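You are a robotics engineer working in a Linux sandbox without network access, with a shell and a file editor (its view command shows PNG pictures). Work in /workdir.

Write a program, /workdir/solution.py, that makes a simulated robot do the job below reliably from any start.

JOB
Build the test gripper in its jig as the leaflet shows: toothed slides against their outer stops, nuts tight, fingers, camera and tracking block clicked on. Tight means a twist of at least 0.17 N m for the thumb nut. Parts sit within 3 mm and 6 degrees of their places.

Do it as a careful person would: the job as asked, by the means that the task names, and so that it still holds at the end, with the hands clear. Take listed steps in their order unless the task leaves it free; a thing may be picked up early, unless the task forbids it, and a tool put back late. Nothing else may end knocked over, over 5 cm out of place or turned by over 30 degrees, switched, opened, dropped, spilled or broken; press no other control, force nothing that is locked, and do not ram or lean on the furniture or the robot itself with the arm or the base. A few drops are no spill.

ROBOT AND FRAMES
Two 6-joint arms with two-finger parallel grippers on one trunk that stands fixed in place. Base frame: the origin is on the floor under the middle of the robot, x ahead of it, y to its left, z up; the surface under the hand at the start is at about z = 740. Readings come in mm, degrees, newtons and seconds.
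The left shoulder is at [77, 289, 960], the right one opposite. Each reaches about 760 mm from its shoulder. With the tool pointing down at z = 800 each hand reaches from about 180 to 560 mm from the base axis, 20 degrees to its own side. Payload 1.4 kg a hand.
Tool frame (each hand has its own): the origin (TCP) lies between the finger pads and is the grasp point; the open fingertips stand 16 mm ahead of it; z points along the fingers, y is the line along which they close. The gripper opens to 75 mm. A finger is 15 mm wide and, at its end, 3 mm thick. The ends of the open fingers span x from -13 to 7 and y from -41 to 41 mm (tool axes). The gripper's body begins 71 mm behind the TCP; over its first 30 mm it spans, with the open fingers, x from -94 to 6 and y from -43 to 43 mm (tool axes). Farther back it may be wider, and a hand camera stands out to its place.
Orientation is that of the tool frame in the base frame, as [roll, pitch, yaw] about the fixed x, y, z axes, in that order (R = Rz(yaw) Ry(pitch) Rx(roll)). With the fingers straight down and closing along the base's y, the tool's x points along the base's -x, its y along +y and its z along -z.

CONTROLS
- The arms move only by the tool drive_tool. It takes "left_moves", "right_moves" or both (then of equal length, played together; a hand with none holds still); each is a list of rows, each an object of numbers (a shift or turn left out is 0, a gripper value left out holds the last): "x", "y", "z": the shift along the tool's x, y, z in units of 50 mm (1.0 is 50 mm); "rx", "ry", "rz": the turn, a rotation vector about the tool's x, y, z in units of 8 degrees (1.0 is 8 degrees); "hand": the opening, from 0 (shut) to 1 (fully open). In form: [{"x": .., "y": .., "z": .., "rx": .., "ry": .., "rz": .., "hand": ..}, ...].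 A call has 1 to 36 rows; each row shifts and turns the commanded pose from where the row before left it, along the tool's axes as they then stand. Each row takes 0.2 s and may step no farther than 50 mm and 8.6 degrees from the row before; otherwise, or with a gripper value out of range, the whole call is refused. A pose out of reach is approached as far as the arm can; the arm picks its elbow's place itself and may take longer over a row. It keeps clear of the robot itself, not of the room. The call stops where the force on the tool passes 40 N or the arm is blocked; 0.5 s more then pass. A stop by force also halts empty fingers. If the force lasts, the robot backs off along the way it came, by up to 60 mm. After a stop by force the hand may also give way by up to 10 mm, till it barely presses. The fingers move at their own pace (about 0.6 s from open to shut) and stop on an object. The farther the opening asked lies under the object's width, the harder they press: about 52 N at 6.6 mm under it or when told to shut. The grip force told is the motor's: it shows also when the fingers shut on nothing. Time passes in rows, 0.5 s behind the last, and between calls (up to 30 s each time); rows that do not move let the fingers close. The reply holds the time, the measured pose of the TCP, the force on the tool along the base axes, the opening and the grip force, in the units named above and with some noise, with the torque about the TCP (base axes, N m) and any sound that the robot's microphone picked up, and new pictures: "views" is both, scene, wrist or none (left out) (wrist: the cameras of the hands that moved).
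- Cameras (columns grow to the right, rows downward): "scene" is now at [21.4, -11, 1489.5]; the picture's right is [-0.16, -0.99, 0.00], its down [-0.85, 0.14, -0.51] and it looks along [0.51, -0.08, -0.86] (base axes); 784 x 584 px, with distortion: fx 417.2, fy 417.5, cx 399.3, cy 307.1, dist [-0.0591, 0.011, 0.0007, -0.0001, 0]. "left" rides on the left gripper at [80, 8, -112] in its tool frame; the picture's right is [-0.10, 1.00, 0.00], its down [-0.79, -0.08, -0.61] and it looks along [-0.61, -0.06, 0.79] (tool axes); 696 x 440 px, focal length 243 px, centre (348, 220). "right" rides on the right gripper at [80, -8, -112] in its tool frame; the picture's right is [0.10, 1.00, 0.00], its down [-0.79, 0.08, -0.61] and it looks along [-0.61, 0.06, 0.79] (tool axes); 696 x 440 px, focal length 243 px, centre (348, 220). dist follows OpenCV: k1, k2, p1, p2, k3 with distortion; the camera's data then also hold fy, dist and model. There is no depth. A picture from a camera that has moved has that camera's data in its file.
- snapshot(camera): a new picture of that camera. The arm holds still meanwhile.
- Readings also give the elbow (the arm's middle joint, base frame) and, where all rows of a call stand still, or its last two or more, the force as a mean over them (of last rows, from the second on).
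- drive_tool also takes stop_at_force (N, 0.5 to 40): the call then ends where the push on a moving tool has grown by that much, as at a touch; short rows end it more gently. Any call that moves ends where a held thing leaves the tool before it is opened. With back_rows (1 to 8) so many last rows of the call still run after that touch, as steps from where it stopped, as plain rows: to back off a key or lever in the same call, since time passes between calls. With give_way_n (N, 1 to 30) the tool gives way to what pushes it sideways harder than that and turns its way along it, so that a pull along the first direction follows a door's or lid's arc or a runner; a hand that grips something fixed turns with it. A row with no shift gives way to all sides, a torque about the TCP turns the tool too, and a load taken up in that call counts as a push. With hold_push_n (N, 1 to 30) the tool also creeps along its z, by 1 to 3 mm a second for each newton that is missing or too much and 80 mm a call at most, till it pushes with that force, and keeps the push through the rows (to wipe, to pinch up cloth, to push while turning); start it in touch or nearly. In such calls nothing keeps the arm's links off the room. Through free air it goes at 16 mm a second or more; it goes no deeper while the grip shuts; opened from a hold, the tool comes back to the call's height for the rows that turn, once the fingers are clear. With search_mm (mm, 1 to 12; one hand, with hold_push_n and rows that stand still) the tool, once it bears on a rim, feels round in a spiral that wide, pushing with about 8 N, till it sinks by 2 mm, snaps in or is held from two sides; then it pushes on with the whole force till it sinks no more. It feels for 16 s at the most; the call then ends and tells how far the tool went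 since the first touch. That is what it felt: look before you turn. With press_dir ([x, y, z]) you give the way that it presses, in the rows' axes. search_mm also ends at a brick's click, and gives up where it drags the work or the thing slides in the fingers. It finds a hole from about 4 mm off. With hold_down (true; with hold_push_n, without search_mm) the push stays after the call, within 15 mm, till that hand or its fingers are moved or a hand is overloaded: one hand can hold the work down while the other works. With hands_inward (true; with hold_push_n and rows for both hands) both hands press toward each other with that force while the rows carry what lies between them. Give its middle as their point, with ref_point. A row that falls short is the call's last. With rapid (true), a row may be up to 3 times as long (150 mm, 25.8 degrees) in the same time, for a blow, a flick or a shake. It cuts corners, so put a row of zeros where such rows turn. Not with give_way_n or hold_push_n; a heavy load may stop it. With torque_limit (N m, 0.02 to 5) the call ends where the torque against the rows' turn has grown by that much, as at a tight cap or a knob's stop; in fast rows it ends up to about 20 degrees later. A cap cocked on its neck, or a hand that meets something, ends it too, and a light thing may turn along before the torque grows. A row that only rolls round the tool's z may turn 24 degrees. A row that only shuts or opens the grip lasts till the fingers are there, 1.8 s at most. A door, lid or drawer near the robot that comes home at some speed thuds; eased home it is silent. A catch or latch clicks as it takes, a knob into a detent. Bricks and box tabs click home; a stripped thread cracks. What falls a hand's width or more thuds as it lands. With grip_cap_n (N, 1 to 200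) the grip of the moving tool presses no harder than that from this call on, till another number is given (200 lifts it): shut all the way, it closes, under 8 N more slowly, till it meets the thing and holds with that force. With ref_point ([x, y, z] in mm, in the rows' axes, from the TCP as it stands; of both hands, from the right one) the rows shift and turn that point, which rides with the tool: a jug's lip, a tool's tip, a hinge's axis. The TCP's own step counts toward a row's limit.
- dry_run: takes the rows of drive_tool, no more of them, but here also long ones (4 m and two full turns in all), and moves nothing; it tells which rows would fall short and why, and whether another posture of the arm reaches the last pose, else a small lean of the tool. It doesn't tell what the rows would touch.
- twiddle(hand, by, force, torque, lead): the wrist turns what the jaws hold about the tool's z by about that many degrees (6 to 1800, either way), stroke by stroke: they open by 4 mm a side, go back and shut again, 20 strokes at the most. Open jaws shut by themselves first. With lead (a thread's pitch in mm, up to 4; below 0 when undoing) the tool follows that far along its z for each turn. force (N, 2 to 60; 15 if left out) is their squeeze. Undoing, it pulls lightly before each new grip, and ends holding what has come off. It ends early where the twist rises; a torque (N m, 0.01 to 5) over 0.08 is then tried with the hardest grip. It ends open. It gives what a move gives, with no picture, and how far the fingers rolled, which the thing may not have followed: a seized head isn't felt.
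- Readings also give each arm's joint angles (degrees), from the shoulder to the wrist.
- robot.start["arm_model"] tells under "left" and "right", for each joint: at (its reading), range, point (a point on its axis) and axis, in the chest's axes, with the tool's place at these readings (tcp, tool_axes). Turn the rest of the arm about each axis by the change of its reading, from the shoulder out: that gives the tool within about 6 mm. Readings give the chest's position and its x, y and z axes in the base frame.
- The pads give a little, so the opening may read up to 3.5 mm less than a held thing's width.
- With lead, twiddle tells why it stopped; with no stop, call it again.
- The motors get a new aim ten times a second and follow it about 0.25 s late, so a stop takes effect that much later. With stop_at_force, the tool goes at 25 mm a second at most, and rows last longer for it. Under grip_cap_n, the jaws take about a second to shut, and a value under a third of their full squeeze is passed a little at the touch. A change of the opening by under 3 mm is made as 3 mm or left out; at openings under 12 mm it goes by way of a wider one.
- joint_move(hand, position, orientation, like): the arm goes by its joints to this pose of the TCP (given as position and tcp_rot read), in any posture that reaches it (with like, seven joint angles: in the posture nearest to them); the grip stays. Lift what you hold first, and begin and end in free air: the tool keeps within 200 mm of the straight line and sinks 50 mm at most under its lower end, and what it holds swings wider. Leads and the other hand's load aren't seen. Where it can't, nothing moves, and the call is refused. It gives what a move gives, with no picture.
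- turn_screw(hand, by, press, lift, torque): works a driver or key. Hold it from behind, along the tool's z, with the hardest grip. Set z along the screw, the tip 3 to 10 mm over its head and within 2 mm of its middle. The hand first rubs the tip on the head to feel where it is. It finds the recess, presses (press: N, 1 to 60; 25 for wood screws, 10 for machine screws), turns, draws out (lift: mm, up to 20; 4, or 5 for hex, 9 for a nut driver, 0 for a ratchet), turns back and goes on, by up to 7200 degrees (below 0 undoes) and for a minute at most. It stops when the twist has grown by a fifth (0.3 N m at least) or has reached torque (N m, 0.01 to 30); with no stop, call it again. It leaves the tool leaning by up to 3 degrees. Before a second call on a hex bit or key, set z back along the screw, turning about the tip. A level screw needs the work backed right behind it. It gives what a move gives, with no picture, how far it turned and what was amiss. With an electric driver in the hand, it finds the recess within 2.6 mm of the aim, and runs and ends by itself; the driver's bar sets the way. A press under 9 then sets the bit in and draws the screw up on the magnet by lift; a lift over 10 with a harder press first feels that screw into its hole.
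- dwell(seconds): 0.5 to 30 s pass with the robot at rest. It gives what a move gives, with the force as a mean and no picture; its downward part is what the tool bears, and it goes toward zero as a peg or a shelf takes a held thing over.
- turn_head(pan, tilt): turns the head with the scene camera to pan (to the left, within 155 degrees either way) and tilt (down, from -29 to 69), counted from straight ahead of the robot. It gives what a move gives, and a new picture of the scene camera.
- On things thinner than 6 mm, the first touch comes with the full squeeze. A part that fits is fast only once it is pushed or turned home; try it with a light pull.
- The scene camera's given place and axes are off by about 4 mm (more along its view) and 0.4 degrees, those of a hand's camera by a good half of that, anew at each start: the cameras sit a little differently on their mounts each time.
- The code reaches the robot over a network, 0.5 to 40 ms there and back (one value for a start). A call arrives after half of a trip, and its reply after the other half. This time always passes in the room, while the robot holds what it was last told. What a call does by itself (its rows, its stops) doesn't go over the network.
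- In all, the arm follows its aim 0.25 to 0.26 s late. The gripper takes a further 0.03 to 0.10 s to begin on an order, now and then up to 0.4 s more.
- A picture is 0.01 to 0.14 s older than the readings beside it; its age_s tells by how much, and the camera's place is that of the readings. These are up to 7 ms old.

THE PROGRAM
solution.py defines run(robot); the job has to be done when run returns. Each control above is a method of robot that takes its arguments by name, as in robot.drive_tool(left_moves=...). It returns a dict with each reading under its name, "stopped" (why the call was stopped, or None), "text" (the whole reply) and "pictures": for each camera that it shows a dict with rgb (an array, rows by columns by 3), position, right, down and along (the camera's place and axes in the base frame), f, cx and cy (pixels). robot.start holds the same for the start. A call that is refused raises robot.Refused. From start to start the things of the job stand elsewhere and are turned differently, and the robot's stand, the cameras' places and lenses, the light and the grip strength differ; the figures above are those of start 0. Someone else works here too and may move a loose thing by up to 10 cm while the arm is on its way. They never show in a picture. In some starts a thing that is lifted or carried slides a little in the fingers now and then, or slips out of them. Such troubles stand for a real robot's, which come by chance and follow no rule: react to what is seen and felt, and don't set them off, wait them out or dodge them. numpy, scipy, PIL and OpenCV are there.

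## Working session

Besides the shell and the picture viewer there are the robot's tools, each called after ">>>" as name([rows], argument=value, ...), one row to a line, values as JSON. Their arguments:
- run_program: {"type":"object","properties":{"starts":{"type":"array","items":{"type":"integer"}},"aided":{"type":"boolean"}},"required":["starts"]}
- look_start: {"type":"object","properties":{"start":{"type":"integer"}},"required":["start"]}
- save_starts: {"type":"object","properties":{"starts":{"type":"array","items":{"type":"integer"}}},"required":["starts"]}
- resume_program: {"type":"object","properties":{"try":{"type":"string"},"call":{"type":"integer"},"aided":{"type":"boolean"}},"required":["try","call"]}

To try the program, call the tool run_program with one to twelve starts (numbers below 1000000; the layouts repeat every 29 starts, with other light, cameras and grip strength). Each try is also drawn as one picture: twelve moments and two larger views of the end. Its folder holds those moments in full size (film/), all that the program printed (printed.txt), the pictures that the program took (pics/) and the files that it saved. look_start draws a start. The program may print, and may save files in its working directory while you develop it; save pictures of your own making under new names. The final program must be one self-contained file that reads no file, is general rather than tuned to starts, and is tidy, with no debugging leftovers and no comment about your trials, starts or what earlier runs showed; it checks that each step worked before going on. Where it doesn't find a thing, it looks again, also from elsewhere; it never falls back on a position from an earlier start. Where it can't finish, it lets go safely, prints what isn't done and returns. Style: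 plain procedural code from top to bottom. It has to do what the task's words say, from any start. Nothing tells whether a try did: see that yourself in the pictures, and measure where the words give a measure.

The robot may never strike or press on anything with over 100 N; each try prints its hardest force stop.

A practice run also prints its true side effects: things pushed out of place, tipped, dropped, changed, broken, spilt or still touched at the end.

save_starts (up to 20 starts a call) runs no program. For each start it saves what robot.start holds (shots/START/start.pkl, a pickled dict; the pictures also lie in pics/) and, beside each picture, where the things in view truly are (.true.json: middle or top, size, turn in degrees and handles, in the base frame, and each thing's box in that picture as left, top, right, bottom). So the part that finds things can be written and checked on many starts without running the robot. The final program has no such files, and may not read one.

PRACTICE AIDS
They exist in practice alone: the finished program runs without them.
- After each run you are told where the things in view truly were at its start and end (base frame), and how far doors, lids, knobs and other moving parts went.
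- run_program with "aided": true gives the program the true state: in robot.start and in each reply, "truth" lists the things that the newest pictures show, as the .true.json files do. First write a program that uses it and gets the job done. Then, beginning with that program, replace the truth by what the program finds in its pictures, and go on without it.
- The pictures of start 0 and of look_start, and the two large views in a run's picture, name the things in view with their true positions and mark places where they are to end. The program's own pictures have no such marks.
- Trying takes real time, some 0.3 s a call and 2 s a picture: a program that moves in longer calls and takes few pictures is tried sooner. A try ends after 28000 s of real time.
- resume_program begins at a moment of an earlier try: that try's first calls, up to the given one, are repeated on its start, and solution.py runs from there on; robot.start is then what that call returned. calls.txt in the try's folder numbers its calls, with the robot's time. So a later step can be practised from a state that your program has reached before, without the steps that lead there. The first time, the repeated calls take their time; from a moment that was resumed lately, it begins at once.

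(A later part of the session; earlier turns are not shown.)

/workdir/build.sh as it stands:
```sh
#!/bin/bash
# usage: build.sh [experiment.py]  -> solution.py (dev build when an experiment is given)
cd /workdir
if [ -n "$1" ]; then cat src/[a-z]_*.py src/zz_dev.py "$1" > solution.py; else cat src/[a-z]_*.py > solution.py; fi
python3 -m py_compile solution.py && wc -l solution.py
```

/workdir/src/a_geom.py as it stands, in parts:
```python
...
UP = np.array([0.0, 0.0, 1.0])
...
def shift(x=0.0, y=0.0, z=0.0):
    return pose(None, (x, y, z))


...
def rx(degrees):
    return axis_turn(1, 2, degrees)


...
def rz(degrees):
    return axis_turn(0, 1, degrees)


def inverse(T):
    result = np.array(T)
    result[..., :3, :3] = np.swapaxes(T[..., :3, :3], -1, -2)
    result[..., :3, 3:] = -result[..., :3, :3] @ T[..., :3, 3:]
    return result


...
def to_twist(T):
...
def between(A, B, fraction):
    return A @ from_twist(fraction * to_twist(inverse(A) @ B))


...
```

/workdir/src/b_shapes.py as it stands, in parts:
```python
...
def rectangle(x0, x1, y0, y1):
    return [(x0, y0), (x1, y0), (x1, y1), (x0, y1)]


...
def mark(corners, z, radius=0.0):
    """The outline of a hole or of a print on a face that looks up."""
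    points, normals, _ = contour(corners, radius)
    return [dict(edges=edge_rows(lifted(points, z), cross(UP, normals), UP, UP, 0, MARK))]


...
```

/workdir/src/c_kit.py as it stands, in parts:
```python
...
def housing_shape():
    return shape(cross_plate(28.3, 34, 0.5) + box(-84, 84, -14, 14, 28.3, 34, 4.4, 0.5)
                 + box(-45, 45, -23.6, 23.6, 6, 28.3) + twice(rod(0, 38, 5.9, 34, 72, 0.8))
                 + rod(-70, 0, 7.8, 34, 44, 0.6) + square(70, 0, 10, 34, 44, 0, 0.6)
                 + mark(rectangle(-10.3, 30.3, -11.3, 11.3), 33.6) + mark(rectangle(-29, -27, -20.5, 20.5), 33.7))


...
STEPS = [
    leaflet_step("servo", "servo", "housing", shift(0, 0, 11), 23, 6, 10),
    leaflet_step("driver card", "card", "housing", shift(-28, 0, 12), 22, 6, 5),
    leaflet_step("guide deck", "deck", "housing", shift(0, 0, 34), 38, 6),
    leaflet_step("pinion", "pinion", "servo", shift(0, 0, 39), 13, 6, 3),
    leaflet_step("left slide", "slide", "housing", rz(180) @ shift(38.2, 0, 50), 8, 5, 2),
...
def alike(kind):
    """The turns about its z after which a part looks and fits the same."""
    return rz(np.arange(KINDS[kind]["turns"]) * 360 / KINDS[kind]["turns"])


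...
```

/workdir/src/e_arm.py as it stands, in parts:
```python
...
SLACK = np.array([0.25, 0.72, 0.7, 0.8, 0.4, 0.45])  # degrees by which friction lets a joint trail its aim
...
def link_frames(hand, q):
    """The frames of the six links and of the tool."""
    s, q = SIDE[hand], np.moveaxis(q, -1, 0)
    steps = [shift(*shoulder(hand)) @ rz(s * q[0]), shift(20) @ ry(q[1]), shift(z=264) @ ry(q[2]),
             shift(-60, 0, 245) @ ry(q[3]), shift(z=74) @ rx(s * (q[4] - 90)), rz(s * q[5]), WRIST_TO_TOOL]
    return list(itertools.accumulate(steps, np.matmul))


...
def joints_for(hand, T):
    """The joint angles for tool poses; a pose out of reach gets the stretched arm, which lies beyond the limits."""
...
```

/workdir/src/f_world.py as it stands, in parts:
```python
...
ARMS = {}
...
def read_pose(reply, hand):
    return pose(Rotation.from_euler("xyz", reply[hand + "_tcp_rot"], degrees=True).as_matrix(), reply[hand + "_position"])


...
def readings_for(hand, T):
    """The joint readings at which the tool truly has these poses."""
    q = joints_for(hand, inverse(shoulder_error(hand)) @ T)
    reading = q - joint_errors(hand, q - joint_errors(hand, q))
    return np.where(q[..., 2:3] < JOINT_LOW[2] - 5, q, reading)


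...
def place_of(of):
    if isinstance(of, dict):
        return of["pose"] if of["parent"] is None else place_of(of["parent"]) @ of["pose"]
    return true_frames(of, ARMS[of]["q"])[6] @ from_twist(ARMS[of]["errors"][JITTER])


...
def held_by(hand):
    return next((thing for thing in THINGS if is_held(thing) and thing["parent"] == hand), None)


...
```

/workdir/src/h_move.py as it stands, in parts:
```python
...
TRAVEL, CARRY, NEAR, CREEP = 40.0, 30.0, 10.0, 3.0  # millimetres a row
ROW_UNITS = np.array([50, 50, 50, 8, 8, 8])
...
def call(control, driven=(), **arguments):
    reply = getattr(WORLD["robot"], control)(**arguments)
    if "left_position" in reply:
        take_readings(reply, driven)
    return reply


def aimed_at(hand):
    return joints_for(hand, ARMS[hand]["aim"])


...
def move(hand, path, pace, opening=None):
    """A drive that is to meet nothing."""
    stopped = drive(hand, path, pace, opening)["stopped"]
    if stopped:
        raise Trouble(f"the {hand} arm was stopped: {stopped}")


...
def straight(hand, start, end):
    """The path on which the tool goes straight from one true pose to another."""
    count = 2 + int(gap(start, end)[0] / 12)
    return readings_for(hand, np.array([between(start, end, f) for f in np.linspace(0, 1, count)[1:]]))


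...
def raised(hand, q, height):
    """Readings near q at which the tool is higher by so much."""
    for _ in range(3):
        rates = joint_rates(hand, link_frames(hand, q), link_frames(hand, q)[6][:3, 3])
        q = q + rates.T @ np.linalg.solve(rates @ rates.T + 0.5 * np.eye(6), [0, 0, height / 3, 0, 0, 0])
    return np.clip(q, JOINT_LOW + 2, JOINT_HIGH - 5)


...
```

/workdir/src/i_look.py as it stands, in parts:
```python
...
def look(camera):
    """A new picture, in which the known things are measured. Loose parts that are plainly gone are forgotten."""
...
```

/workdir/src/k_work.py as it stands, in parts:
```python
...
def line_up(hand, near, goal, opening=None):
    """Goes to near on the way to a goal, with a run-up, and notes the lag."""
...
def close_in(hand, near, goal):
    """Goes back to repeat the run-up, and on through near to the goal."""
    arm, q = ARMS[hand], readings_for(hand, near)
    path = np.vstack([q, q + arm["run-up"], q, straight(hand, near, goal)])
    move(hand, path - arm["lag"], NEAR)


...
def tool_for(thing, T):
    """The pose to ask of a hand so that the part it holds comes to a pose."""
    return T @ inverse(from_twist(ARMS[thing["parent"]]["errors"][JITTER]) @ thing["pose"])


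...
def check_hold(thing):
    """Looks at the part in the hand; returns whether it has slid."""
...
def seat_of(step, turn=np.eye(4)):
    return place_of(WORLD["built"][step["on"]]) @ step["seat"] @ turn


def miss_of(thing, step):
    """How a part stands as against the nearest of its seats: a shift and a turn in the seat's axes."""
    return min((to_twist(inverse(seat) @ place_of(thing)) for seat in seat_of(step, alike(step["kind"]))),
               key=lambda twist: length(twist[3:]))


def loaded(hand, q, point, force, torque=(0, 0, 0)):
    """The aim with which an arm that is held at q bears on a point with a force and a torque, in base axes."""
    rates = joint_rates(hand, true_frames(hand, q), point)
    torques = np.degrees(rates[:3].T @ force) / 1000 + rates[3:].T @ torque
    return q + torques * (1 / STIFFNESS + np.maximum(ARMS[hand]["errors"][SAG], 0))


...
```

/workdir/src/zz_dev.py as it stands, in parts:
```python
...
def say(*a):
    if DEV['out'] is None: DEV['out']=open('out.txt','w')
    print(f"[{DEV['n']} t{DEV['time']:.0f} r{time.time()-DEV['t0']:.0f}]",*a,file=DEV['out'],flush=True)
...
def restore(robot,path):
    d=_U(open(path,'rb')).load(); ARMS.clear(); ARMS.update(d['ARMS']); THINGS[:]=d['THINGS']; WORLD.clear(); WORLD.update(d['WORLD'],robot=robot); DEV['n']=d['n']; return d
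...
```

View /workdir/w/a.png

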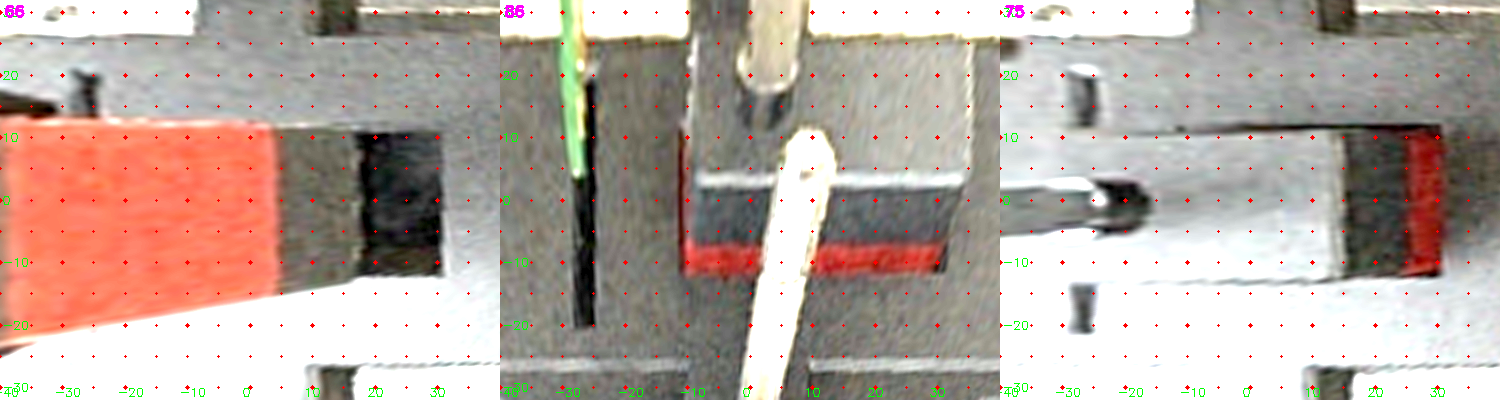

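```bash
cd /workdir && python3 - <<'EOF'
p='src/c_kit.py'; s=open(p).read()
s=s.replace("mark(rectangle(-10.3, 30.3, -11.3, 11.3), 33.6) + mark(rectangle(-29, -27, -20.5, 20.5), 33.7))","mark(rectangle(-10.8, 30.8, -11.7, 11.7), 34) + mark(rectangle(-27.9, -24.7, -20.7, 20.7), 34))")
s=s.replace('shift(-28, 0, 12), 22, 6, 5)','shift(-26.3, 0, 10), 24, 6, 5)')
open(p,'w').write(s)
EOF
cat > x/7.py <<'EOF'
def rows_to(h,qs,**k):
    arm=ARMS[h]; aims=[arm['aim']]+list(link_frames(h,np.array(qs))[6])
    rows=[dict(zip(("x", "y", "z", "rx", "ry", "rz"), (to_twist(inverse(a) @ b) / ROW_UNITS).tolist())) for a,b in zip(aims,aims[1:])]
    for i in range(0,len(rows),36): r=call('drive_tool',[h],**{h+'_moves':rows[i:i+36]},**k)
    arm['aim']=aims[-1]; return r
def run(robot):
    d=restore(robot,'/workdir/runs/020_start0/ck_held1.pkl'); plan=d['plan']; step=STEPS[1]
    try:
        hand=plan['hand']; thing=held_by(hand); turn=alike('card')[plan['seat']]; entry=step['entry']; arm=ARMS[hand]
        def at(height,peck=(0,0)): return tool_for(thing, shift(*peck, height) @ seat_of(step, turn))
        line_up(hand,at(entry+11),at(entry)); check_hold(thing); lags=[]
        for k in range(5):
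            close_in(hand,at(entry+8),at(entry+2.5)); lags.append(arm['q']-aimed_at(hand)); arm['lag']=np.mean(lags,0); check_hold(thing); say('hover',miss_of(thing,step),lags[-1])
        def out(): move(hand,straight(hand,place_of(hand),shift(z=entry+6-miss_of(thing,step)[2])@place_of(hand)),NEAR)
        for k in range(10):
            close_in(hand,at(entry+8),at(entry-4)); say('A',miss_of(thing,step)); out()
        check_hold(thing)
        for k in range(14):
            close_in(hand,at(entry+8),at(entry+2)); m=miss_of(thing,step)
            rows_to(hand,[readings_for(hand,at(entry-4))-arm['lag']]*2); say('B',m[:3],miss_of(thing,step)[:3]); out()
        check_hold(thing)
        for k in range(12):
            peck=1.8*rz(30*k)[:2,0]
            close_in(hand,at(entry+8,peck),at(entry-0.5,peck)); m=miss_of(thing,step)
            centre=arm['lag']-np.sign(arm['run-up'])*SLACK*0.7
            last=arm['q']; log=[]
            for rad in (1.0,2.0,3.0):
                qs=[]
                for a in range(0,360,30):
                    q=readings_for(hand,at(entry,peck+rad*rz(a)[:2,0]))
                    qs.append(loaded(hand,q,place_of(thing)[:3,3],-3*UP)-centre+0.7*SLACK*np.tanh((q-last)/0.03)); last=q
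                rows_to(hand,qs); log.append(miss_of(thing,step)[:3])
                if log[-1][2]<entry-1.5: break
            say('C',peck,m[:3],*log); out()
        check_hold(thing)
    except Exception: say(traceback.format_exc())
EOF
./build.sh x/7.py
```

```text
2172 solution.py
```

>>> resume_program(try="020_start0", call=83)

```text
start 0: the program ran to its end; ended at 400 s after 123 calls; force stops 0; side effects: gr card is still touched; picture: runs/023_start0/film.png
truly, at the start (base frame, mm): servo motor middle [341.0, -209.0, 766.0], turned 135.0 degrees; driver card middle [615.0, -264.0, 762.0], turned -90.0 degrees; guide deck middle [688.0, 214.0, 752.0], turned -138.0 degrees; brass pinion middle [502.0, 133.0, 749.0], turned -148.0 degrees; toothed slide middle [422.0, -191.0, 753.0], turned 32.0 degrees; toothed slide middle [359.0, -365.0, 753.0], turned -116.0 degrees; slotted cover middle [396.0, 163.0, 748.0], turned 18.0 degrees; rubber fingertip middle [346.0, -150.0, 749.0], turned -43.0 degrees; rubber fingertip middle [670.0, -91.0, 749.0], turned -125.0 degrees; thumb nut middle [460.0, -68.0, 748.0], turned -145.0 degrees; gripper finger middle [545.0, -303.0, 748.0], turned -102.0 degrees; thumb nut middle [387.0, -92.0, 748.0], turned 98.0 degrees; gripper finger middle [538.0, -441.0, 748.0], turned 98.0 degrees; wrist camera middle [475.0, -410.0, 752.0], turned 175.0 degrees; tracking block middle [491.0, 211.0, 752.0], turned 39.0 degrees; tennis ball middle [389.0, 310.0, 777.0], turned -92.0 degrees
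truly, at the end (base frame, mm): servo motor middle [544.0, -80.0, 776.0], turned -90.0 degrees; driver card middle [541.0, -48.0, 793.0], turned -90.0 degrees; guide deck middle [688.0, 214.0, 752.0], turned -138.0 degrees; brass pinion middle [502.0, 133.0, 749.0], turned -148.0 degrees; toothed slide middle [422.0, -191.0, 753.0], turned 32.0 degrees; toothed slide middle [359.0, -365.0, 753.0], turned -116.0 degrees; slotted cover middle [396.0, 163.0, 748.0], turned 18.0 degrees; rubber fingertip middle [346.0, -150.0, 749.0], turned -43.0 degrees; rubber fingertip middle [670.0, -91.0, 749.0], turned -125.0 degrees; thumb nut middle [460.0, -68.0, 748.0], turned -145.0 degrees; gripper finger middle [545.0, -303.0, 748.0], turned -102.0 degrees; thumb nut middle [387.0, -92.0, 748.0], turned 98.0 degrees; gripper finger middle [538.0, -441.0, 748.0], turned 98.0 degrees; wrist camera middle [475.0, -410.0, 752.0], turned 175.0 degrees; tracking block middle [491.0, 211.0, 752.0], turned 39.0 degrees; gripper housing middle [545.0, -71.0, 779.0], turned -90.0 degrees
```

```bash
cd /workdir && ./o
```

```text
/workdir/runs/023_start0
[88 t184 r43] hover [ 0.08 -0.21 26.15 -0.26  0.16 -0.19] [-0.21 -0.24 -0.45  0.41 -0.3  -0.06]
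[90 t186 r44] hover [-0.16  1.35 28.21  0.44 -0.01 -0.07] [-0.15 -0.48 -0.22 -0.04 -0.03 -0.13]
[92 t189 r46] hover [-0.05  0.08 26.96 -0.09  0.07 -0.02] [-0.19 -0.34 -0.51  0.38 -0.25 -0.09]
[94 t192 r47] hover [ 0.26  0.61 27.07  0.14  0.    0.21] [-0.23 -0.5  -0.21 -0.01 -0.22 -0.41]
[96 t194 r49] hover [-0.31 -0.67 27.77 -0.25  0.04  0.09] [-0.22 -0.39 -0.65  0.68 -0.39 -0.21]
[97 t197 r50] A [ 0.63 -0.72 18.68  0.06 -0.08  0.06]
[99 t200 r52] A [-0.07 -1.03 18.04 -0.13  0.03  0.1 ]
[101 t204 r53] A [-0.22  0.08 22.38  0.27 -0.1   0.08]
[103 t208 r54] A [-0.85  0.6  23.53  0.07  0.11  0.27]
[105 t211 r56] A [-0.11 -0.35 19.54  0.07 -0.07  0.19]
[107 t215 r57] A [ 1.43 -0.24 18.77 -0.13 -0.05 -0.02]
[109 t219 r58] A [-0.08 -0.91 19.47 -0.22 -0.05 -0.02]
[111 t222 r60] A [-0.03 -0.9  20.56  0.1   0.19  0.14]
[113 t226 r61] A [ 0.76 -1.12 18.27 -0.01  0.11  0.09]
[115 t230 r62] A [ 0.71  0.09 22.38  0.19 -0.01 -0.14]
[119 t234 r64] B [ 1.02 -1.37 25.64] [ 0.97 -1.05 19.45]
[122 t239 r66] B [ 1.27 -0.83 25.22] [ 0.97 -0.93 20.  ]
[125 t243 r68] B [ 1.81 -2.69 26.37] [ 1.01 -1.28 22.26]
[128 t248 r69] B [ 0.88 -2.3  25.43] [ 0.35 -1.15 20.24]
[131 t252 r71] B [ 2.27 -3.04 24.27] [ 0.92 -1.33 21.03]
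[134 t256 r72] B [ 2.03 -2.43 25.09] [ 0.93 -1.3  20.29]
[137 t261 r74] B [ 1.86 -2.15 24.58] [ 0.6  -1.28 20.87]
[140 t265 r75] B [ 1.22 -1.51 24.87] [ 0.62 -1.4  19.15]
[143 t270 r77] B [-0.09 -1.53 25.95] [ 0.07 -1.25 20.45]
[146 t274 r78] B [ 1.74 -2.83 24.74] [ 0.54 -1.21 20.03]
[149 t278 r80] B [ 1.22 -2.64 24.4 ] [ 0.77 -1.33 19.62]
[152 t283 r81] B [ 1.79 -2.79 24.56] [ 0.45 -1.18 19.63]
[155 t287 r83] B [ 0.71 -2.55 25.66] [-0.29 -1.22 20.96]
[158 t292 r84] B [ 0.49 -3.   24.39] [ 0.49 -1.46 20.56]
[162 t298 r87] C [1.8 0. ] [ 0.27 -1.91 23.02] [ 1.6  -0.97 15.87]
[165 t305 r90] C [1.56 0.9 ] [ 0.38 -0.91 22.29] [ 0.5  -1.51 14.31]
[168 t312 r93] C [0.9  1.56] [ 0.31 -1.71 22.93] [ 0.75 -1.65 14.  ]
[172 t321 r96] C [0.  1.8] [-1.05 -3.09 23.57] [ 0.36 -3.56 22.52] [ 0.63 -4.43 22.46]
[177 t334 r101] C [-0.9   1.56] [-1.77 -2.82 23.66] [-0.92 -4.73 22.75] [-0.26 -4.3  23.08] [ 0.6  -4.39 22.79]
[180 t340 r103] C [-1.56  0.9 ] [-0.23 -4.21 22.95] [ 1.79 -5.49 22.38]
[183 t347 r105] C [-1.8  0. ] [ 0.71 -4.66 23.77] [ 1.32 -4.76 22.27]
[186 t354 r107] C [-1.56 -0.9 ] [ 2.84 -3.3  23.37] [ 3.16 -4.25 22.48]
[191 t366 r112] C [-0.9  -1.56] [ 2.71 -2.73 23.7 ] [ 2.24 -3.87 22.73] [ 3.44 -4.66 22.5 ] [ 3.13 -5.34 22.33]
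[196 t379 r117] C [-0.  -1.8] [ 2.95 -1.8  23.75] [ 3.6  -3.07 22.96] [ 4.88 -3.26 22.85] [ 4.77 -3.78 22.9 ]
[199 t385 r119] C [ 0.9  -1.56] [ 2.5  -1.06 23.85] [ 3.04 -0.64 16.93]
[204 t398 r125] C [ 1.56 -0.9 ] [ 2.62 -1.18 23.96] [ 3.06 -1.58 22.98] [ 4.07 -1.27 22.78] [ 4.18 -1.19 23.91]
```

```bash
cd /workdir && ./o 022 200; sed -n 1,5p runs/023_start0/calls.txt | cut -c1-400; tail -3 runs/023_start0/calls.txt | cut -c1-600
```

```text
/workdir/runs/022_start2
[75 t178 r1] down [-0.    0.65  1.24 -1.88  0.   -0.  ] [ 32.06  41.86  76.39  26.51 104.11  28.5 ]
[76 t179 r1] still [6.31 4.28 8.32] [172.2  38.2 176.2] [ 32.2  42.2   0.   74.5  26.8 104.6  28.5] [ 0.14  0.37 -2.    0.39  0.39  0.01]
[77 t180 r1] still [6.21 4.18 8.22] [172.3  38.2 176.2] [ 32.2  42.2   0.   74.5  26.8 104.6  28.5] [ 0.17  0.39 -2.02  0.45  0.49  0.04]
[78 t180 r1] still [6.11 4.18 8.02] [172.3  38.2 176.2] [ 32.2  42.2   0.   74.5  26.8 104.6  28.5] [ 0.18  0.38 -1.96  0.4   0.5   0.04]
[79 t181 r1] still [6.01 4.08 7.92] [172.3  38.2 176.2] [ 32.2  42.2   0.   74.5  26.8 104.6  28.5] [ 0.17  0.35 -1.89  0.36  0.49  0.04]
[80 t182 r1] still [5.81 3.98 7.72] [172.3  38.2 176.2] [ 32.2  42.2   0.   74.6  26.8 104.6  28.5] [ 0.18  0.31 -1.77  0.28  0.49  0.04]
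[81 t183 r2] still [5.71 3.98 7.62] [172.3  38.2 176.2] [ 32.2  42.2   0.   74.6  26.8 104.6  28.5] [ 0.18  0.29 -1.72  0.25  0.5   0.05]
[82 t185 r2] same [1.41 0.28 4.12] [172.3  37.2 176.4] [ 32.   41.6   0.   76.1  26.7 103.9  28.5] [-0.14 -0.24 -0.4   0.25 -0.28 -0.03]
[83 t188 r3] same [ 2.31 -0.12  2.82] [172.3  37.2 176.4] [ 31.8  41.9   0.   75.9  26.7 103.8  28.4] [-0.23 -0.03 -0.45  0.07 -0.34 -0.11]
[84 t190 r3] same [ 2.01 -3.32  3.22] [172.7  37.  176.5] [ 31.6  41.6   0.   76.1  27.  103.9  28.2] [-0.47 -0.24 -0.33  0.46 -0.27 -0.28]
[85 t192 r4] same [ 1.11 -1.02  3.12] [172.4  37.  176.4] [ 31.8  41.6   0.   76.1  26.8 103.8  28.5] [-0.26 -0.23 -0.27  0.32 -0.36 -0.05]
[86 t195 r4] same [ 1.21 -0.02  2.82] [172.8  37.2 176.9] [ 32.   41.8   0.   76.   26.8 104.   28.1] [-0.07 -0.08 -0.43  0.28 -0.09 -0.34]
[87 t197 r5] same [ 1.61 -0.82  3.92] [172.2  37.1 176.4] [ 31.8  41.6   0.   76.   26.8 103.6  28.3] [-0.31 -0.31 -0.25  0.18 -0.51 -0.15]
[88 t199 r6] same [1.61 0.18 4.82] [172.4  37.  176.6] [ 31.9  41.8   0.   75.5  27.3 103.7  28.4] [-0.19 -0.1  -0.89  0.78 -0.44 -0.16]
[89 t202 r6] same [-0.29 -0.72  2.62] [172.5  36.9 176.6] [ 31.9  41.5   0.   76.4  26.8 103.7  28.4] [-0.15 -0.36  0.01  0.29 -0.37 -0.08]
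[90 t203 r6] still [-0.19 -0.72  2.92] [172.4  36.9 176.6] [ 31.9  41.5   0.   76.4  26.8 103.7  28.4] [-0.19 -0.4   0.03  0.25 -0.48 -0.13]
[91 t204 r7] still [-0.19 -0.72  2.92] [172.4  36.9 176.6] [ 31.9  41.5   0.   76.4  26.8 103.7  28.4] [-0.19 -0.4   0.03  0.25 -0.48 -0.13]
[92 t204 r7] still [-0.09 -0.62  2.92] [172.4  36.9 176.6] [ 31.9  41.5   0.   76.4  26.8 103.7  28.4] [-0.19 -0.37 -0.03  0.28 -0.48 -0.12]
[93 t205 r7] still [-0.09 -0.62  2.92] [172.4  37.  176.6] [ 31.9  41.5   0.   76.4  26.8 103.7  28.4] [-0.17 -0.44  0.12  0.11 -0.42 -0.14]
[94 t206 r7] j1 0.0 [-0.09 -0.62  2.92] [172.4  37.  176.6] [ 31.9  41.5   0.   76.4  26.8 103.7  28.4] [-0.17 -0.44  0.12  0.11 -0.42 -0.14]
[95 t207 r7] j1 0.1 [ 0.01 -0.32  2.02] [172.5  36.9 176.6] [ 31.9  41.6   0.   76.3  26.8 103.7  28.4] [-0.13 -0.21 -0.1   0.26 -0.36 -0.07]
[96 t208 r8] j1 0.2 [0.01 1.78 2.82] [172.4  37.  176.6] [ 32.1  41.7   0.   76.   26.9 103.8  28.5] [ 0.07 -0.1  -0.44  0.38 -0.28  0.06]
[97 t209 r8] j1 0.3 [-0.69  2.48  3.02] [172.4  37.  176.6] [ 32.2  41.7   0.   75.9  26.9 103.8  28.6] [ 0.18 -0.16 -0.39  0.41 -0.22  0.15]
[98 t210 r8] j1 0.4 [-0.69  2.48  3.02] [172.4  37.  176.6] [ 32.2  41.7   0.   75.9  26.9 103.8  28.6] [ 0.18 -0.16 -0.39  0.41 -0.22  0.15]
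[99 t211 r8] j1 0.5 [-1.29  3.98  3.22] [172.3  37.  176.6] [ 32.4  41.8   0.   75.9  27.  103.9  28.8] [ 0.34 -0.14 -0.46  0.44 -0.21  0.27]
[100 t212 r8] j1 0.6 [-1.29  3.68  2.42] [172.6  37.1 177.2] [ 32.4  41.8   0.   76.1  26.8 103.9  28.3] [ 0.34 -0.13 -0.26  0.18 -0.25 -0.23]
[101 t213 r9] j1 0.7 [-2.49  5.28  2.42] [172.7  37.1 177.4] [ 32.6  41.8   0.   76.1  26.8 104.   28.3] [ 0.58 -0.14 -0.27  0.25 -0.14 -0.19]
[102 t214 r9] j1 0.8 [-2.89  5.88  2.52] [172.7  37.1 177.4] [ 32.7  41.8   0.   76.   26.9 104.   28.4] [ 0.66 -0.15 -0.28  0.29 -0.09 -0.12]
[103 t214 r9] j1 0.9 [-3.49  7.38  2.42] [172.7  37.1 177.4] [ 32.9  41.8   0.   76.   26.9 104.1  28.5] [ 0.85 -0.06 -0.42  0.37  0.02  0.04]
[104 t215 r9] j1 1.0 [-3.79  7.88  2.52] [172.6  37.1 177.4] [ 33.   41.8   0.   76.   26.9 104.1  28.6] [ 0.89 -0.1  -0.35  0.31 -0.05  0.06]
[105 t216 r9] j1 1.1 [-4.09  8.38  2.92] [172.6  37.1 177.4] [ 33.   41.8   0.   76.   26.9 104.1  28.6] [ 0.96 -0.12 -0.42  0.41 -0.01  0.12]
[106 t217 r10] j1 1.2 [-4.19  8.78  1.72] [172.6  37.2 177.7] [ 33.   41.8   0.   76.2  26.5 104.   28.3] [ 0.98 -0.12 -0.09 -0.07 -0.12 -0.14]
[107 t218 r10] j1 1.3 [-4.19  8.78  1.72] [172.6  37.1 177.7] [ 33.   41.8   0.   76.2  26.5 104.   28.3] [ 0.96 -0.05 -0.24  0.1  -0.18 -0.13]
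[108 t219 r10] j1 1.4 [-4.89  9.98  1.72] [172.6  37.1 177.8] [ 33.2  41.8   0.   76.2  26.6 104.   28.4] [ 1.12 -0.04 -0.26  0.12 -0.15 -0.08]
[109 t220 r10] j1 1.5 [-5.09 10.18  1.42] [172.7  37.1 177.9] [ 33.2  41.8   0.   76.2  26.6 104.   28.4] [ 1.16 -0.01 -0.27  0.13 -0.09 -0.11]
[110 t221 r10] j5 0.00 [-5.09 10.08  1.62] [172.6  37.1 177.9] [ 33.2  41.8   0.   76.2  26.5 104.   28.4] [ 1.12 -0.08 -0.18  0.05 -0.2  -0.16]
[111 t222 r11] j5 0.15 [-5.09 10.08  1.62] [172.6  37.1 177.9] [ 33.2  41.8   0.   76.2  26.5 104.   28.4] [ 1.12 -0.08 -0.18  0.05 -0.2  -0.16]
[112 t223 r11] j5 0.30 [-5.09 10.18  1.52] [172.6  37.1 177.9] [ 33.2  41.8   0.   76.2  26.5 104.   28.4] [ 1.13 -0.06 -0.19  0.05 -0.2  -0.15]
[113 t224 r11] j5 0.45 [-5.79  9.98  1.22] [173.   37.1 178.1] [ 33.3  41.8   0.   76.3  26.7 104.3  28.4] [ 1.25 -0.05 -0.19  0.22  0.11 -0.17]
[114 t225 r11] j5 0.60 [-5.59  9.68  1.32] [173.   37.1 178. ] [ 33.3  41.8   0.   76.2  26.7 104.3  28.4] [ 1.22 -0.04 -0.23  0.26  0.15 -0.11]
[115 t226 r11] j5 0.75 [-5.59  9.28  1.12] [173.   37.1 178. ] [ 33.3  41.8   0.   76.2  26.7 104.3  28.3] [ 1.18 -0.08 -0.11  0.18  0.13 -0.15]
[116 t226 r12] j5 0.90 [-5.59  9.38  1.12] [173.   37.1 178. ] [ 33.3  41.8   0.   76.2  26.7 104.3  28.3] [ 1.19 -0.07 -0.13  0.19  0.13 -0.14]
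[117 t227 r12] j5 1.05 [-4.99  8.58  2.02] [173.3  37.2 177.8] [ 33.3  41.8   0.   76.   27.  104.7  28.5] [ 1.21 -0.02 -0.45  0.55  0.57  0.05]
[118 t228 r12] j5 1.20 [-4.89  8.58  2.02] [173.3  37.2 177.8] [ 33.3  41.9   0.   76.   27.  104.7  28.5] [ 1.2   0.   -0.48  0.57  0.56  0.04]
[119 t229 r12] j5 1.35 [-3.89  7.98  1.52] [173.6  37.6 177.8] [ 33.3  41.9   0.   76.2  26.5 105.1  28.4] [ 1.24  0.03 -0.28  0.14  1.04 -0.03]
[120 t230 r12] j5 1.50 [-3.89  7.98  1.42] [173.6  37.6 177.8] [ 33.3  41.9   0.   76.2  26.6 105.1  28.4] [ 1.24  0.03 -0.27  0.12  1.04 -0.03]
[121 t231 r13] j5 1.65 [-4.69  8.08  1.12] [173.8  37.6 177.9] [ 33.4  41.9   0.   76.1  26.8 105.3  28.5] [ 1.35 -0.01 -0.14  0.14  1.22  0.  ]
1 3.6 s drive_tool
2 6.9 s drive_tool
3 8.0 s turn_head
4 8.1 s snapshot
5 8.8 s snapshot
204 398.2 s drive_tool
205 399.6 s drive_tool
206 399.6 s snapshot
```

```bash
cd /workdir && cat > x/7.py <<'EOF'
def rows_to(h,qs,**k):
    arm=ARMS[h]; aims=[arm['aim']]+list(link_frames(h,np.array(qs))[6])
    rows=[dict(zip(("x", "y", "z", "rx", "ry", "rz"), (to_twist(inverse(a) @ b) / ROW_UNITS).tolist())) for a,b in zip(aims,aims[1:])]
    for i in range(0,len(rows),36): r=call('drive_tool',[h],**{h+'_moves':rows[i:i+36]},**k)
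    arm['aim']=aims[-1]; return r
def run(robot):
    d=restore(robot,'/workdir/runs/020_start0/ck_held1.pkl'); plan=d['plan']; step=STEPS[1]
    try:
        hand=plan['hand']; thing=held_by(hand); turn=alike('card')[plan['seat']]; entry=step['entry']; arm=ARMS[hand]
        def at(height,peck=(0,0)): return tool_for(thing, shift(*peck, height) @ seat_of(step, turn))
        line_up(hand,at(entry+11),at(entry)); check_hold(thing); lags=[]
        arm['lag']=np.array([-0.2,-0.39,-0.41,0.28,-0.24,-0.18]); say(turn[0,0],arm['run-up'],arm['q'])
        def hov(name,z=2.5):
            close_in(hand,at(entry+8),at(entry+z)); say(name,miss_of(thing,step)[:3],arm['q']-aimed_at(hand),arm['force'])
        def out(): move(hand,straight(hand,place_of(hand),shift(z=entry+6-miss_of(thing,step)[2])@place_of(hand)),NEAR)
        for k in range(6): hov('plain')
        for k in range(6): out(); hov('after out')
        for k in range(3):
            close_in(hand,at(entry+8,(0,4)),at(entry-6,(0,4))); say('press',miss_of(thing,step)[:3],arm['force']); out()
        for k in range(6): hov('after press')
        call('dwell',seconds=30); say(miss_of(thing,step)[:3])
        for k in range(4): hov('after dwell')
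        m=miss_of(thing,step)[:3]; look(hand); say('look',m,miss_of(thing,step)[:3])
        move(hand,[raised(hand,arm['q'],100)],TRAVEL); move(hand,[readings_for(hand,at(entry+15))],TRAVEL)
        for k in range(6): hov('after travel')
    except Exception: say(traceback.format_exc())
EOF
./build.sh x/7.py
```

```text
2162 solution.py
```

>>> resume_program(try="020_start0", call=83)

```text
start 0: the program ran to its end; ended at 297 s after 47 calls; force stops 0; side effects: gr card is still touched; picture: runs/024_start0/film.png
truly, at the start (base frame, mm): servo motor middle [341.0, -209.0, 766.0], turned 135.0 degrees; driver card middle [615.0, -264.0, 762.0], turned -90.0 degrees; guide deck middle [688.0, 214.0, 752.0], turned -138.0 degrees; brass pinion middle [502.0, 133.0, 749.0], turned -148.0 degrees; toothed slide middle [422.0, -191.0, 753.0], turned 32.0 degrees; toothed slide middle [359.0, -365.0, 753.0], turned -116.0 degrees; slotted cover middle [396.0, 163.0, 748.0], turned 18.0 degrees; rubber fingertip middle [346.0, -150.0, 749.0], turned -43.0 degrees; rubber fingertip middle [670.0, -91.0, 749.0], turned -125.0 degrees; thumb nut middle [460.0, -68.0, 748.0], turned -145.0 degrees; gripper finger middle [545.0, -303.0, 748.0], turned -102.0 degrees; thumb nut middle [387.0, -92.0, 748.0], turned 98.0 degrees; gripper finger middle [538.0, -441.0, 748.0], turned 98.0 degrees; wrist camera middle [475.0, -410.0, 752.0], turned 175.0 degrees; tracking block middle [491.0, 211.0, 752.0], turned 39.0 degrees; tennis ball middle [389.0, 310.0, 777.0], turned -92.0 degrees
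truly, at the end (base frame, mm): servo motor middle [544.0, -80.0, 776.0], turned -90.0 degrees; driver card middle [544.0, -44.0, 793.0], turned -90.0 degrees; guide deck middle [688.0, 214.0, 752.0], turned -138.0 degrees; brass pinion middle [502.0, 133.0, 749.0], turned -148.0 degrees; toothed slide middle [422.0, -191.0, 753.0], turned 32.0 degrees; slotted cover middle [396.0, 163.0, 748.0], turned 18.0 degrees; rubber fingertip middle [346.0, -150.0, 749.0], turned -43.0 degrees; rubber fingertip middle [670.0, -91.0, 749.0], turned -125.0 degrees; thumb nut middle [460.0, -68.0, 748.0], turned -145.0 degrees; thumb nut middle [387.0, -92.0, 748.0], turned 98.0 degrees; tracking block middle [491.0, 211.0, 752.0], turned 39.0 degrees; gripper housing middle [545.0, -70.0, 779.0], turned -90.0 degrees; gripper leaflet middle [880.0, -62.0, 873.0], turned -87.0 degrees; tennis ball middle [389.0, 310.0, 777.0], turned -92.0 degrees; small grey dish middle [389.0, 310.0, 750.0], turned -92.0 degrees
```

```bash
cd /workdir && ./o
```

```text
/workdir/runs/024_start0
[86 t181 r3] 1.0 [-0.8  -1.74 -1.7   2.63 -1.1  -1.2 ] [ 29.91  48.97  71.36  29.69 101.99  30.95]
[87 t184 r3] plain [-0.6   0.45 26.57] [-0.13 -0.12 -0.95  0.65 -0.01 -0.07] [ 0.3 -0.3  0.4]
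[88 t186 r4] plain [-0.95 -0.06 26.53] [-0.19 -0.15 -0.92  0.71 -0.46 -0.18] [ 0.2 -0.7  0.3]
[89 t189 r5] plain [ 0.09 -1.55 24.94] [-0.12 -0.16 -0.58  0.65 -0.23 -0.22] [-0.1  0.7 -1.7]
[90 t191 r6] plain [ 1.08  1.32 25.61] [-0.41 -0.19 -0.57  0.21 -0.37 -0.26] [0.4 0.  0.9]
[91 t193 r7] plain [-0.35 -1.03 25.37] [-0.09 -0.39 -0.16  0.11 -0.19 -0.22] [-4.2 -4.1  0.6]
[92 t196 r8] plain [-0.54 -0.65 26.9 ] [-0.15 -0.65  0.01 -0.02 -0.33 -0.16] [0.1 0.8 0.9]
[94 t199 r9] after out [-0.58 -0.24 25.25] [-0.16 -0.16 -0.58  0.34 -0.32 -0.18] [0.7 1.3 0.1]
[96 t202 r10] after out [-0.6   0.1  26.72] [-0.2  -0.35 -0.55  0.35 -0.38 -0.25] [ 3.8  1.8 -0.2]
[98 t206 r12] after out [-1.35 -0.17 25.35] [-0.14 -0.02 -0.88  0.56 -0.42 -0.06] [-1.5 -0.1  0.6]
[100 t209 r13] after out [-0.83 -0.66 24.66] [-0.09 -0.24 -0.26  0.05 -0.21 -0.06] [-0.2  0.2  1.4]
[102 t212 r15] after out [-0.91 -0.94 25.94] [-0.16 -0.43 -0.23  0.17 -0.47 -0.11] [-0.5 -0.2 -0.4]
[104 t215 r16] after out [-1.55 -0.32 26.54] [-0.04 -0.36 -0.45  0.24 -0.18  0.03] [-2.  -2.1  1.3]
[105 t218 r17] press [-6.52  2.59 23.34] [0.2 1.1 1.9]
[107 t222 r19] press [-7.85  1.54 22.87] [-1.7 -1.4  3.6]
[109 t225 r20] press [-5.98  1.97 23.17] [-0.1 -0.6  2.5]
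[111 t229 r22] after press [-0.48 -0.31 25.81] [-0.15 -0.17 -0.7   0.54 -0.25 -0.08] [-2.1 -2.1  0.8]
[112 t231 r23] after press [-1.03 -0.48 26.46] [-0.05 -0.51 -0.14 -0.01 -0.18 -0.19] [-0.8 -0.6 -0.1]
[113 t233 r24] after press [-1.14 -0.23 25.34] [-0.15 -0.26 -0.38  0.07 -0.47 -0.32] [-0.6  0.4  0. ]
[114 t236 r25] after press [-0.23 -1.02 22.7 ] [-0.17 -0.13 -0.03 -0.24 -0.41 -0.37] [ 0.4 -0.1  0.7]
[115 t238 r26] after press [-0.78 -0.47 26.16] [-0.12 -0.44 -0.21  0.06 -0.32 -0.31] [-0.1  0.4  0.3]
[116 t240 r26] after press [-0.75 -1.86 23.64] [ 0.07 -0.35  0.18 -0.24  0.03 -0.11] [-1.5 -1.1 -0.8]
[117 t271 r35] [-0.75 -1.86 23.64]
[118 t273 r36] after dwell [-0.97 -1.55 25.51] [ 0.03 -0.51  0.05 -0.02 -0.07  0.01] [ 0.1 -0.2  0.9]
[119 t276 r37] after dwell [-0.8  -1.29 27.5 ] [ 0.   -0.73  0.01  0.13 -0.08 -0.13] [ 0.3 -0.3  1. ]
[120 t278 r38] after dwell [-0.23 -0.91 25.68] [-0.09 -0.59  0.19 -0.23 -0.17 -0.3 ] [ 0.2 -0.3  0.5]
[121 t280 r39] after dwell [-1.21 -0.09 25.36] [-0.1  -0.25 -0.39  0.04 -0.31 -0.29] [0.3 0.1 0.1]
[122 t280 r39] look [-1.21 -0.09 25.36] [-0.57  0.28 25.77]
[125 t286 r41] after travel [-1.79 -0.47 25.42] [-0.04 -0.19 -0.52  0.21 -0.3  -0.15] [ 0.6 -0.2  0.7]
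[126 t288 r42] after travel [ 0.53 -3.35 23.84] [-0.01 -0.65  0.64 -0.23 -0.1  -0.23] [-1.1 -1.   0.6]
[127 t290 r43] after travel [-0.53 -1.52 24.1 ] [-0.11 -0.1  -0.49  0.44 -0.32 -0.1 ] [ 0.3  0.5 -0.2]
[128 t293 r43] after travel [-0.22 -1.26 23.75] [-0.17 -0.21 -0.17  0.05 -0.44 -0.29] [ 0.5 -0.9  0.6]
[129 t295 r44] after travel [-1.   -1.63 24.47] [-0.03 -0.67  0.66 -0.72 -0.29 -0.22] [ 1.4  0.2 -0.9]
[130 t297 r45] after travel [-0.59 -1.53 24.83] [-0.03 -0.54  0.28 -0.28 -0.17 -0.17] [-1.5 -0.9  0.7]
```

```bash
cd /workdir && python3 - <<'EOF'
s=open('x/7.py').read()
a=s.index("        for k in range(6): hov('plain')"); b=s.index("    except Exception")
s=s[:a]+'''        T0=link_frames(hand,readings_for(hand,at(entry+12)))[6]; q0=joints_for(hand,T0); U=arm['run-up']
        def show(name,r): say(name,np.array(r[hand+'_position'])-T0[:3,3],np.array(r[hand+'_joint angles'])[[0,1,3,4,5,6]]-q0,arm['force'])
        def jm(q):
            T=link_frames(hand,q)[6]
            r=call('joint_move',[hand],hand=hand,position=T[:3,3].tolist(),orientation=Rotation.from_matrix(T[:3,:3]).as_euler('xyz',degrees=True).tolist(),like=np.insert(q,2,0).tolist())
            arm['aim']=T; return r
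        for k in range(8):
            qs=[q0+U*1.2*(0.8**i)*(-1)**i for i in range(10) for _ in range(2)]+[q0]*2
            show('degauss',rows_to(hand,qs))
        for k in range(8):
            show('slow',rows_to(hand,[q0+U*1.5]*3+list(np.linspace(q0+U*1.5,q0,30))))
        for k in range(8):
            show('fast',rows_to(hand,[q0+U*1.5]*4+[q0]*2))
        for k in range(8):
            jm(q0+U*1.5); show('joint_move',jm(q0))
'''+s[b:]
open('x/7.py','w').write(s)
EOF
./build.sh x/7.py
```

```text
2167 solution.py
```

>>> resume_program(try="020_start0", call=83)

```text
start 0: the program ran to its end; ended at 304 s after 43 calls; force stops 0; side effects: gr card is still touched; picture: runs/025_start0/film.png
truly, at the start (base frame, mm): servo motor middle [341.0, -209.0, 766.0], turned 135.0 degrees; driver card middle [615.0, -264.0, 762.0], turned -90.0 degrees; guide deck middle [688.0, 214.0, 752.0], turned -138.0 degrees; brass pinion middle [502.0, 133.0, 749.0], turned -148.0 degrees; toothed slide middle [422.0, -191.0, 753.0], turned 32.0 degrees; toothed slide middle [359.0, -365.0, 753.0], turned -116.0 degrees; slotted cover middle [396.0, 163.0, 748.0], turned 18.0 degrees; rubber fingertip middle [346.0, -150.0, 749.0], turned -43.0 degrees; rubber fingertip middle [670.0, -91.0, 749.0], turned -125.0 degrees; thumb nut middle [460.0, -68.0, 748.0], turned -145.0 degrees; gripper finger middle [545.0, -303.0, 748.0], turned -102.0 degrees; thumb nut middle [387.0, -92.0, 748.0], turned 98.0 degrees; gripper finger middle [538.0, -441.0, 748.0], turned 98.0 degrees; wrist camera middle [475.0, -410.0, 752.0], turned 175.0 degrees; tracking block middle [491.0, 211.0, 752.0], turned 39.0 degrees; tennis ball middle [389.0, 310.0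, 777.0], turned -92.0 degrees
truly, at the end (base frame, mm): servo motor middle [545.0, -80.0, 776.0], turned -90.0 degrees; driver card middle [548.0, -45.0, 811.0], turned -91.0 degrees; guide deck middle [688.0, 214.0, 752.0], turned -138.0 degrees; brass pinion middle [502.0, 133.0, 749.0], turned -148.0 degrees; toothed slide middle [422.0, -191.0, 753.0], turned 32.0 degrees; slotted cover middle [396.0, 163.0, 748.0], turned 18.0 degrees; rubber fingertip middle [346.0, -150.0, 749.0], turned -43.0 degrees; rubber fingertip middle [670.0, -91.0, 749.0], turned -125.0 degrees; thumb nut middle [460.0, -68.0, 748.0], turned -145.0 degrees; thumb nut middle [387.0, -92.0, 748.0], turned 98.0 degrees; tracking block middle [491.0, 211.0, 752.0], turned 39.0 degrees; gripper housing middle [545.0, -70.0, 779.0], turned -90.0 degrees; gripper leaflet middle [880.0, -62.0, 873.0], turned -87.0 degrees; tennis ball middle [389.0, 310.0, 777.0], turned -92.0 degrees; small grey dish middle [389.0, 310.0, 750.0], turned -92.0 degrees
```

```bash
cd /workdir && ./o
```

```text
/workdir/runs/025_start0
[86 t181 r2] 1.0 [-0.8  -1.74 -1.7   2.63 -1.1  -1.2 ] [ 29.9   48.95  71.06  29.88 102.12  30.8 ]
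[87 t186 r4] degauss [ 0.15 -0.03 -1.78] [-0.04  0.33 -0.22  0.07 -0.    0.04] [-0.7 -0.8 -0.2]
[88 t191 r6] degauss [ 1.45  0.07 -1.08] [-0.04  0.43 -0.62  0.17  0.1  -0.06] [0.8 0.  0.2]
[89 t196 r8] degauss [ 1.25 -0.13  0.32] [-0.04  0.13 -0.42  0.27  0.1  -0.06] [-2.  -0.5 -0.6]
[90 t201 r10] degauss [ 0.15 -1.33 -1.28] [-0.14  0.23 -0.32  0.37 -0.1   0.04] [0.1 0.8 0.4]
[91 t206 r11] degauss [2.15 0.67 2.32] [-0.14  0.03 -0.42  0.07 -0.2  -0.06] [-0.8 -1.3  0.1]
[92 t211 r13] degauss [ 2.65 -0.13  2.72] [-0.14  0.03 -0.62  0.27 -0.   -0.16] [-0.6  0.9 -0.3]
[93 t216 r15] degauss [-0.55 -1.53 -4.58] [-0.04  0.43  0.08 -0.13  0.2   0.04] [-0.9  0.   0.6]
[94 t221 r17] degauss [ 0.95 -1.03 -0.38] [-0.14  0.13 -0.12  0.07  0.1  -0.06] [-1.1 -1.2 -0.1]
[95 t228 r19] slow [ 2.95 -0.43  2.82] [-0.24  0.03 -0.72  0.27 -0.3  -0.36] [0.8 0.6 0.1]
[96 t235 r22] slow [ 2.05 -0.83  2.92] [-0.24  0.03 -0.62  0.47 -0.1  -0.06] [-0.8 -0.7  0.4]
[97 t242 r24] slow [ 1.85 -0.53  1.12] [-0.14  0.23 -0.62  0.27 -0.1   0.14] [-5.1 -4.  -0.3]
[98 t250 r27] slow [ 1.75  0.47 -0.18] [-0.04  0.53 -0.92  0.47  0.1   0.04] [-3.2 -2.8  0.1]
[99 t257 r29] slow [ 3.15  0.57 -0.08] [-0.04  0.83 -1.52  0.77  0.3   0.14] [-3.4 -1.7  0.1]
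[100 t264 r31] slow [3.55 2.27 2.32] [ 0.16  0.73 -1.72  0.77  0.4   0.14] [-3.8 -2.8  0.8]
[101 t271 r32] slow [2.95 1.97 0.32] [ 0.16  0.83 -1.52  0.67  0.5   0.34] [-1.9 -1.5 -0.1]
[102 t278 r35] slow [3.95 3.57 1.72] [ 0.26  0.83 -1.82  0.67  0.6   0.14] [ 0.2 -0.2 -0.2]
[103 t280 r35] fast [4.65 1.87 3.12] [ 0.06  0.53 -1.52  0.47  0.6   0.24] [-0.8  0.1 -0.4]
[104 t282 r36] fast [5.85 3.67 2.92] [ 0.26  1.13 -2.72  1.07  0.8   0.44] [-0.9 -1.4 -0.3]
[105 t283 r36] fast [5.75 4.77 3.12] [ 0.26  1.03 -2.32  0.67  0.7   0.44] [-1.8 -0.9  0. ]
[106 t285 r37] fast [5.35 3.67 1.72] [ 0.26  1.43 -3.02  1.47  0.6   0.34] [-3.  -3.2 -0.2]
[107 t287 r38] fast [5.45 5.27 3.62] [ 0.26  1.23 -3.02  1.47  0.5   0.44] [-0.1 -1.3  1.2]
[108 t288 r38] fast [3.65 4.47 3.42] [ 0.46  0.63 -1.82  0.77  0.9   0.44] [-1.3 -0.8  0.7]
[109 t290 r39] fast [6.15 2.57 4.22] [ 0.06  0.63 -1.72  0.27  0.5   0.14] [ 1.  -0.3  1.1]
[110 t292 r39] fast [5.15 3.77 2.42] [ 0.16  1.13 -2.62  1.17  0.5   0.34] [-4.7 -2.8  1. ]
[112 t294 r40] joint_move [ 2.55 -1.33  4.62] [-0.34 -0.37 -0.22  0.17 -0.3  -0.06] [0.5 0.8 0.6]
[114 t295 r40] joint_move [ 2.65 -1.13  6.32] [-0.24 -0.47 -0.42  0.27 -0.1  -0.36] [2.7 1.1 1.2]
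[116 t296 r41] joint_move [ 1.65 -1.03  4.92] [-0.24 -0.37 -0.32  0.37 -0.2  -0.26] [-4.8 -3.7  0.2]
[118 t298 r41] joint_move [ 1.75 -0.53  5.52] [-0.14 -0.67  0.18 -0.13  0.1  -0.16] [-3.3 -3.8  0.3]
[120 t300 r42] joint_move [ 1.55 -1.73  5.12] [-0.24 -0.47 -0.32  0.47 -0.2  -0.16] [2.6 1.5 0.1]
[122 t301 r42] joint_move [ 1.55 -1.33  4.92] [-0.24 -0.27 -0.62  0.77 -0.    0.04] [ 1.4 -0.1  1.2]
[124 t303 r43] joint_move [ 2.65 -0.73  6.22] [-0.24 -0.57 -0.12 -0.03 -0.1  -0.36] [-1.6 -1.4  1.3]
[126 t304 r44] joint_move [ 2.65 -1.13  6.92] [-0.34 -0.77  0.08 -0.23 -0.3  -0.06] [-0.5 -0.4  0.7]
```

```bash
cd /workdir && python3 - <<'EOF'
s=open('x/7.py').read()
a=s.index("        for k in range(8):\n            qs="); b=s.index("    except Exception")
s=s[:a]+'''        q0=raised(hand,q0,60); T0=link_frames(hand,q0)[6]
        def rel(name,r): say(name,to_twist(inverse(T0)@read_pose(r,hand)))
        def rows(l): return call('drive_tool',[hand],**{hand+'_moves':l})
        def shake(): return rows([dict(z=-.3),dict(),dict(),dict(z=.15),dict(z=.15),{}])
        jm(q0); rel('base',shake()); rel('base',shake())
        rows([dict(y=0.004)]*36); rows([dict(y=0.004)]*36); rel('y 14.4',shake())
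        jm(q0)
        for k in range(4): rows([dict(y=0.0014)]*36)
        rel('y 10.1 (7.2 if 3 decimals)',shake())
        jm(q0)
        for k in range(3): rows([dict(rz=0.004)]*36)
        rel('rz 3.46',shake())
        jm(q0)
        for k in range(4):
            A=shift(y=30)@rx(7); rows_to(hand,joints_for(hand,np.array([T0@A]*2+[between(T0@A,T0,f) for f in np.linspace(0,1,12)]))); rel('loop',shake())
        jm(q0)
        for k in range(6):
            for i in range(5): rows([dict(y=0.05),dict(y=-0.05)])
            rel('calls',shake())
'''+s[b:]
open('x/7.py','w').write(s)
EOF
./build.sh x/7.py
```

```text
2177 solution.py
```

>>> resume_program(try="020_start0", call=83)

```text
start 0: the program ran to its end; ended at 322 s after 66 calls; force stops 0; side effects: gr card is still touched; picture: runs/026_start0/film.png
truly, at the start (base frame, mm): servo motor middle [341.0, -209.0, 766.0], turned 135.0 degrees; driver card middle [615.0, -264.0, 762.0], turned -90.0 degrees; guide deck middle [688.0, 214.0, 752.0], turned -138.0 degrees; brass pinion middle [502.0, 133.0, 749.0], turned -148.0 degrees; toothed slide middle [422.0, -191.0, 753.0], turned 32.0 degrees; toothed slide middle [359.0, -365.0, 753.0], turned -116.0 degrees; slotted cover middle [396.0, 163.0, 748.0], turned 18.0 degrees; rubber fingertip middle [346.0, -150.0, 749.0], turned -43.0 degrees; rubber fingertip middle [670.0, -91.0, 749.0], turned -125.0 degrees; thumb nut middle [460.0, -68.0, 748.0], turned -145.0 degrees; gripper finger middle [545.0, -303.0, 748.0], turned -102.0 degrees; thumb nut middle [387.0, -92.0, 748.0], turned 98.0 degrees; gripper finger middle [538.0, -441.0, 748.0], turned 98.0 degrees; wrist camera middle [475.0, -410.0, 752.0],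 turned 175.0 degrees; tracking block middle [491.0, 211.0, 752.0], turned 39.0 degrees; tennis ball middle [389.0, 310.0, 777.0], turned -92.0 degrees
truly, at the end (base frame, mm): servo motor middle [544.0, -80.0, 776.0], turned -90.0 degrees; driver card middle [543.0, -43.0, 864.0], turned -90.0 degrees; guide deck middle [688.0, 214.0, 752.0], turned -138.0 degrees; brass pinion middle [502.0, 133.0, 749.0], turned -148.0 degrees; toothed slide middle [422.0, -191.0, 753.0], turned 32.0 degrees; slotted cover middle [396.0, 163.0, 748.0], turned 18.0 degrees; rubber fingertip middle [346.0, -150.0, 749.0], turned -43.0 degrees; rubber fingertip middle [670.0, -91.0, 749.0], turned -125.0 degrees; thumb nut middle [460.0, -68.0, 748.0], turned -145.0 degrees; gripper finger middle [545.0, -303.0, 748.0], turned -102.0 degrees; thumb nut middle [387.0, -92.0, 748.0], turned 98.0 degrees; tracking block middle [491.0, 211.0, 752.0], turned 39.0 degrees; gripper housing middle [545.0, -70.0, 779.0], turned -90.0 degrees; tennis ball middle [389.0, 310.0, 777.0], turned -92.0 degrees; gripper leaflet middle [880.0, -62.0, 873.0], turned -87.0 degrees; small grey dish middle [389.0, 310.0, 750.0], turned -92.0 degrees
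```

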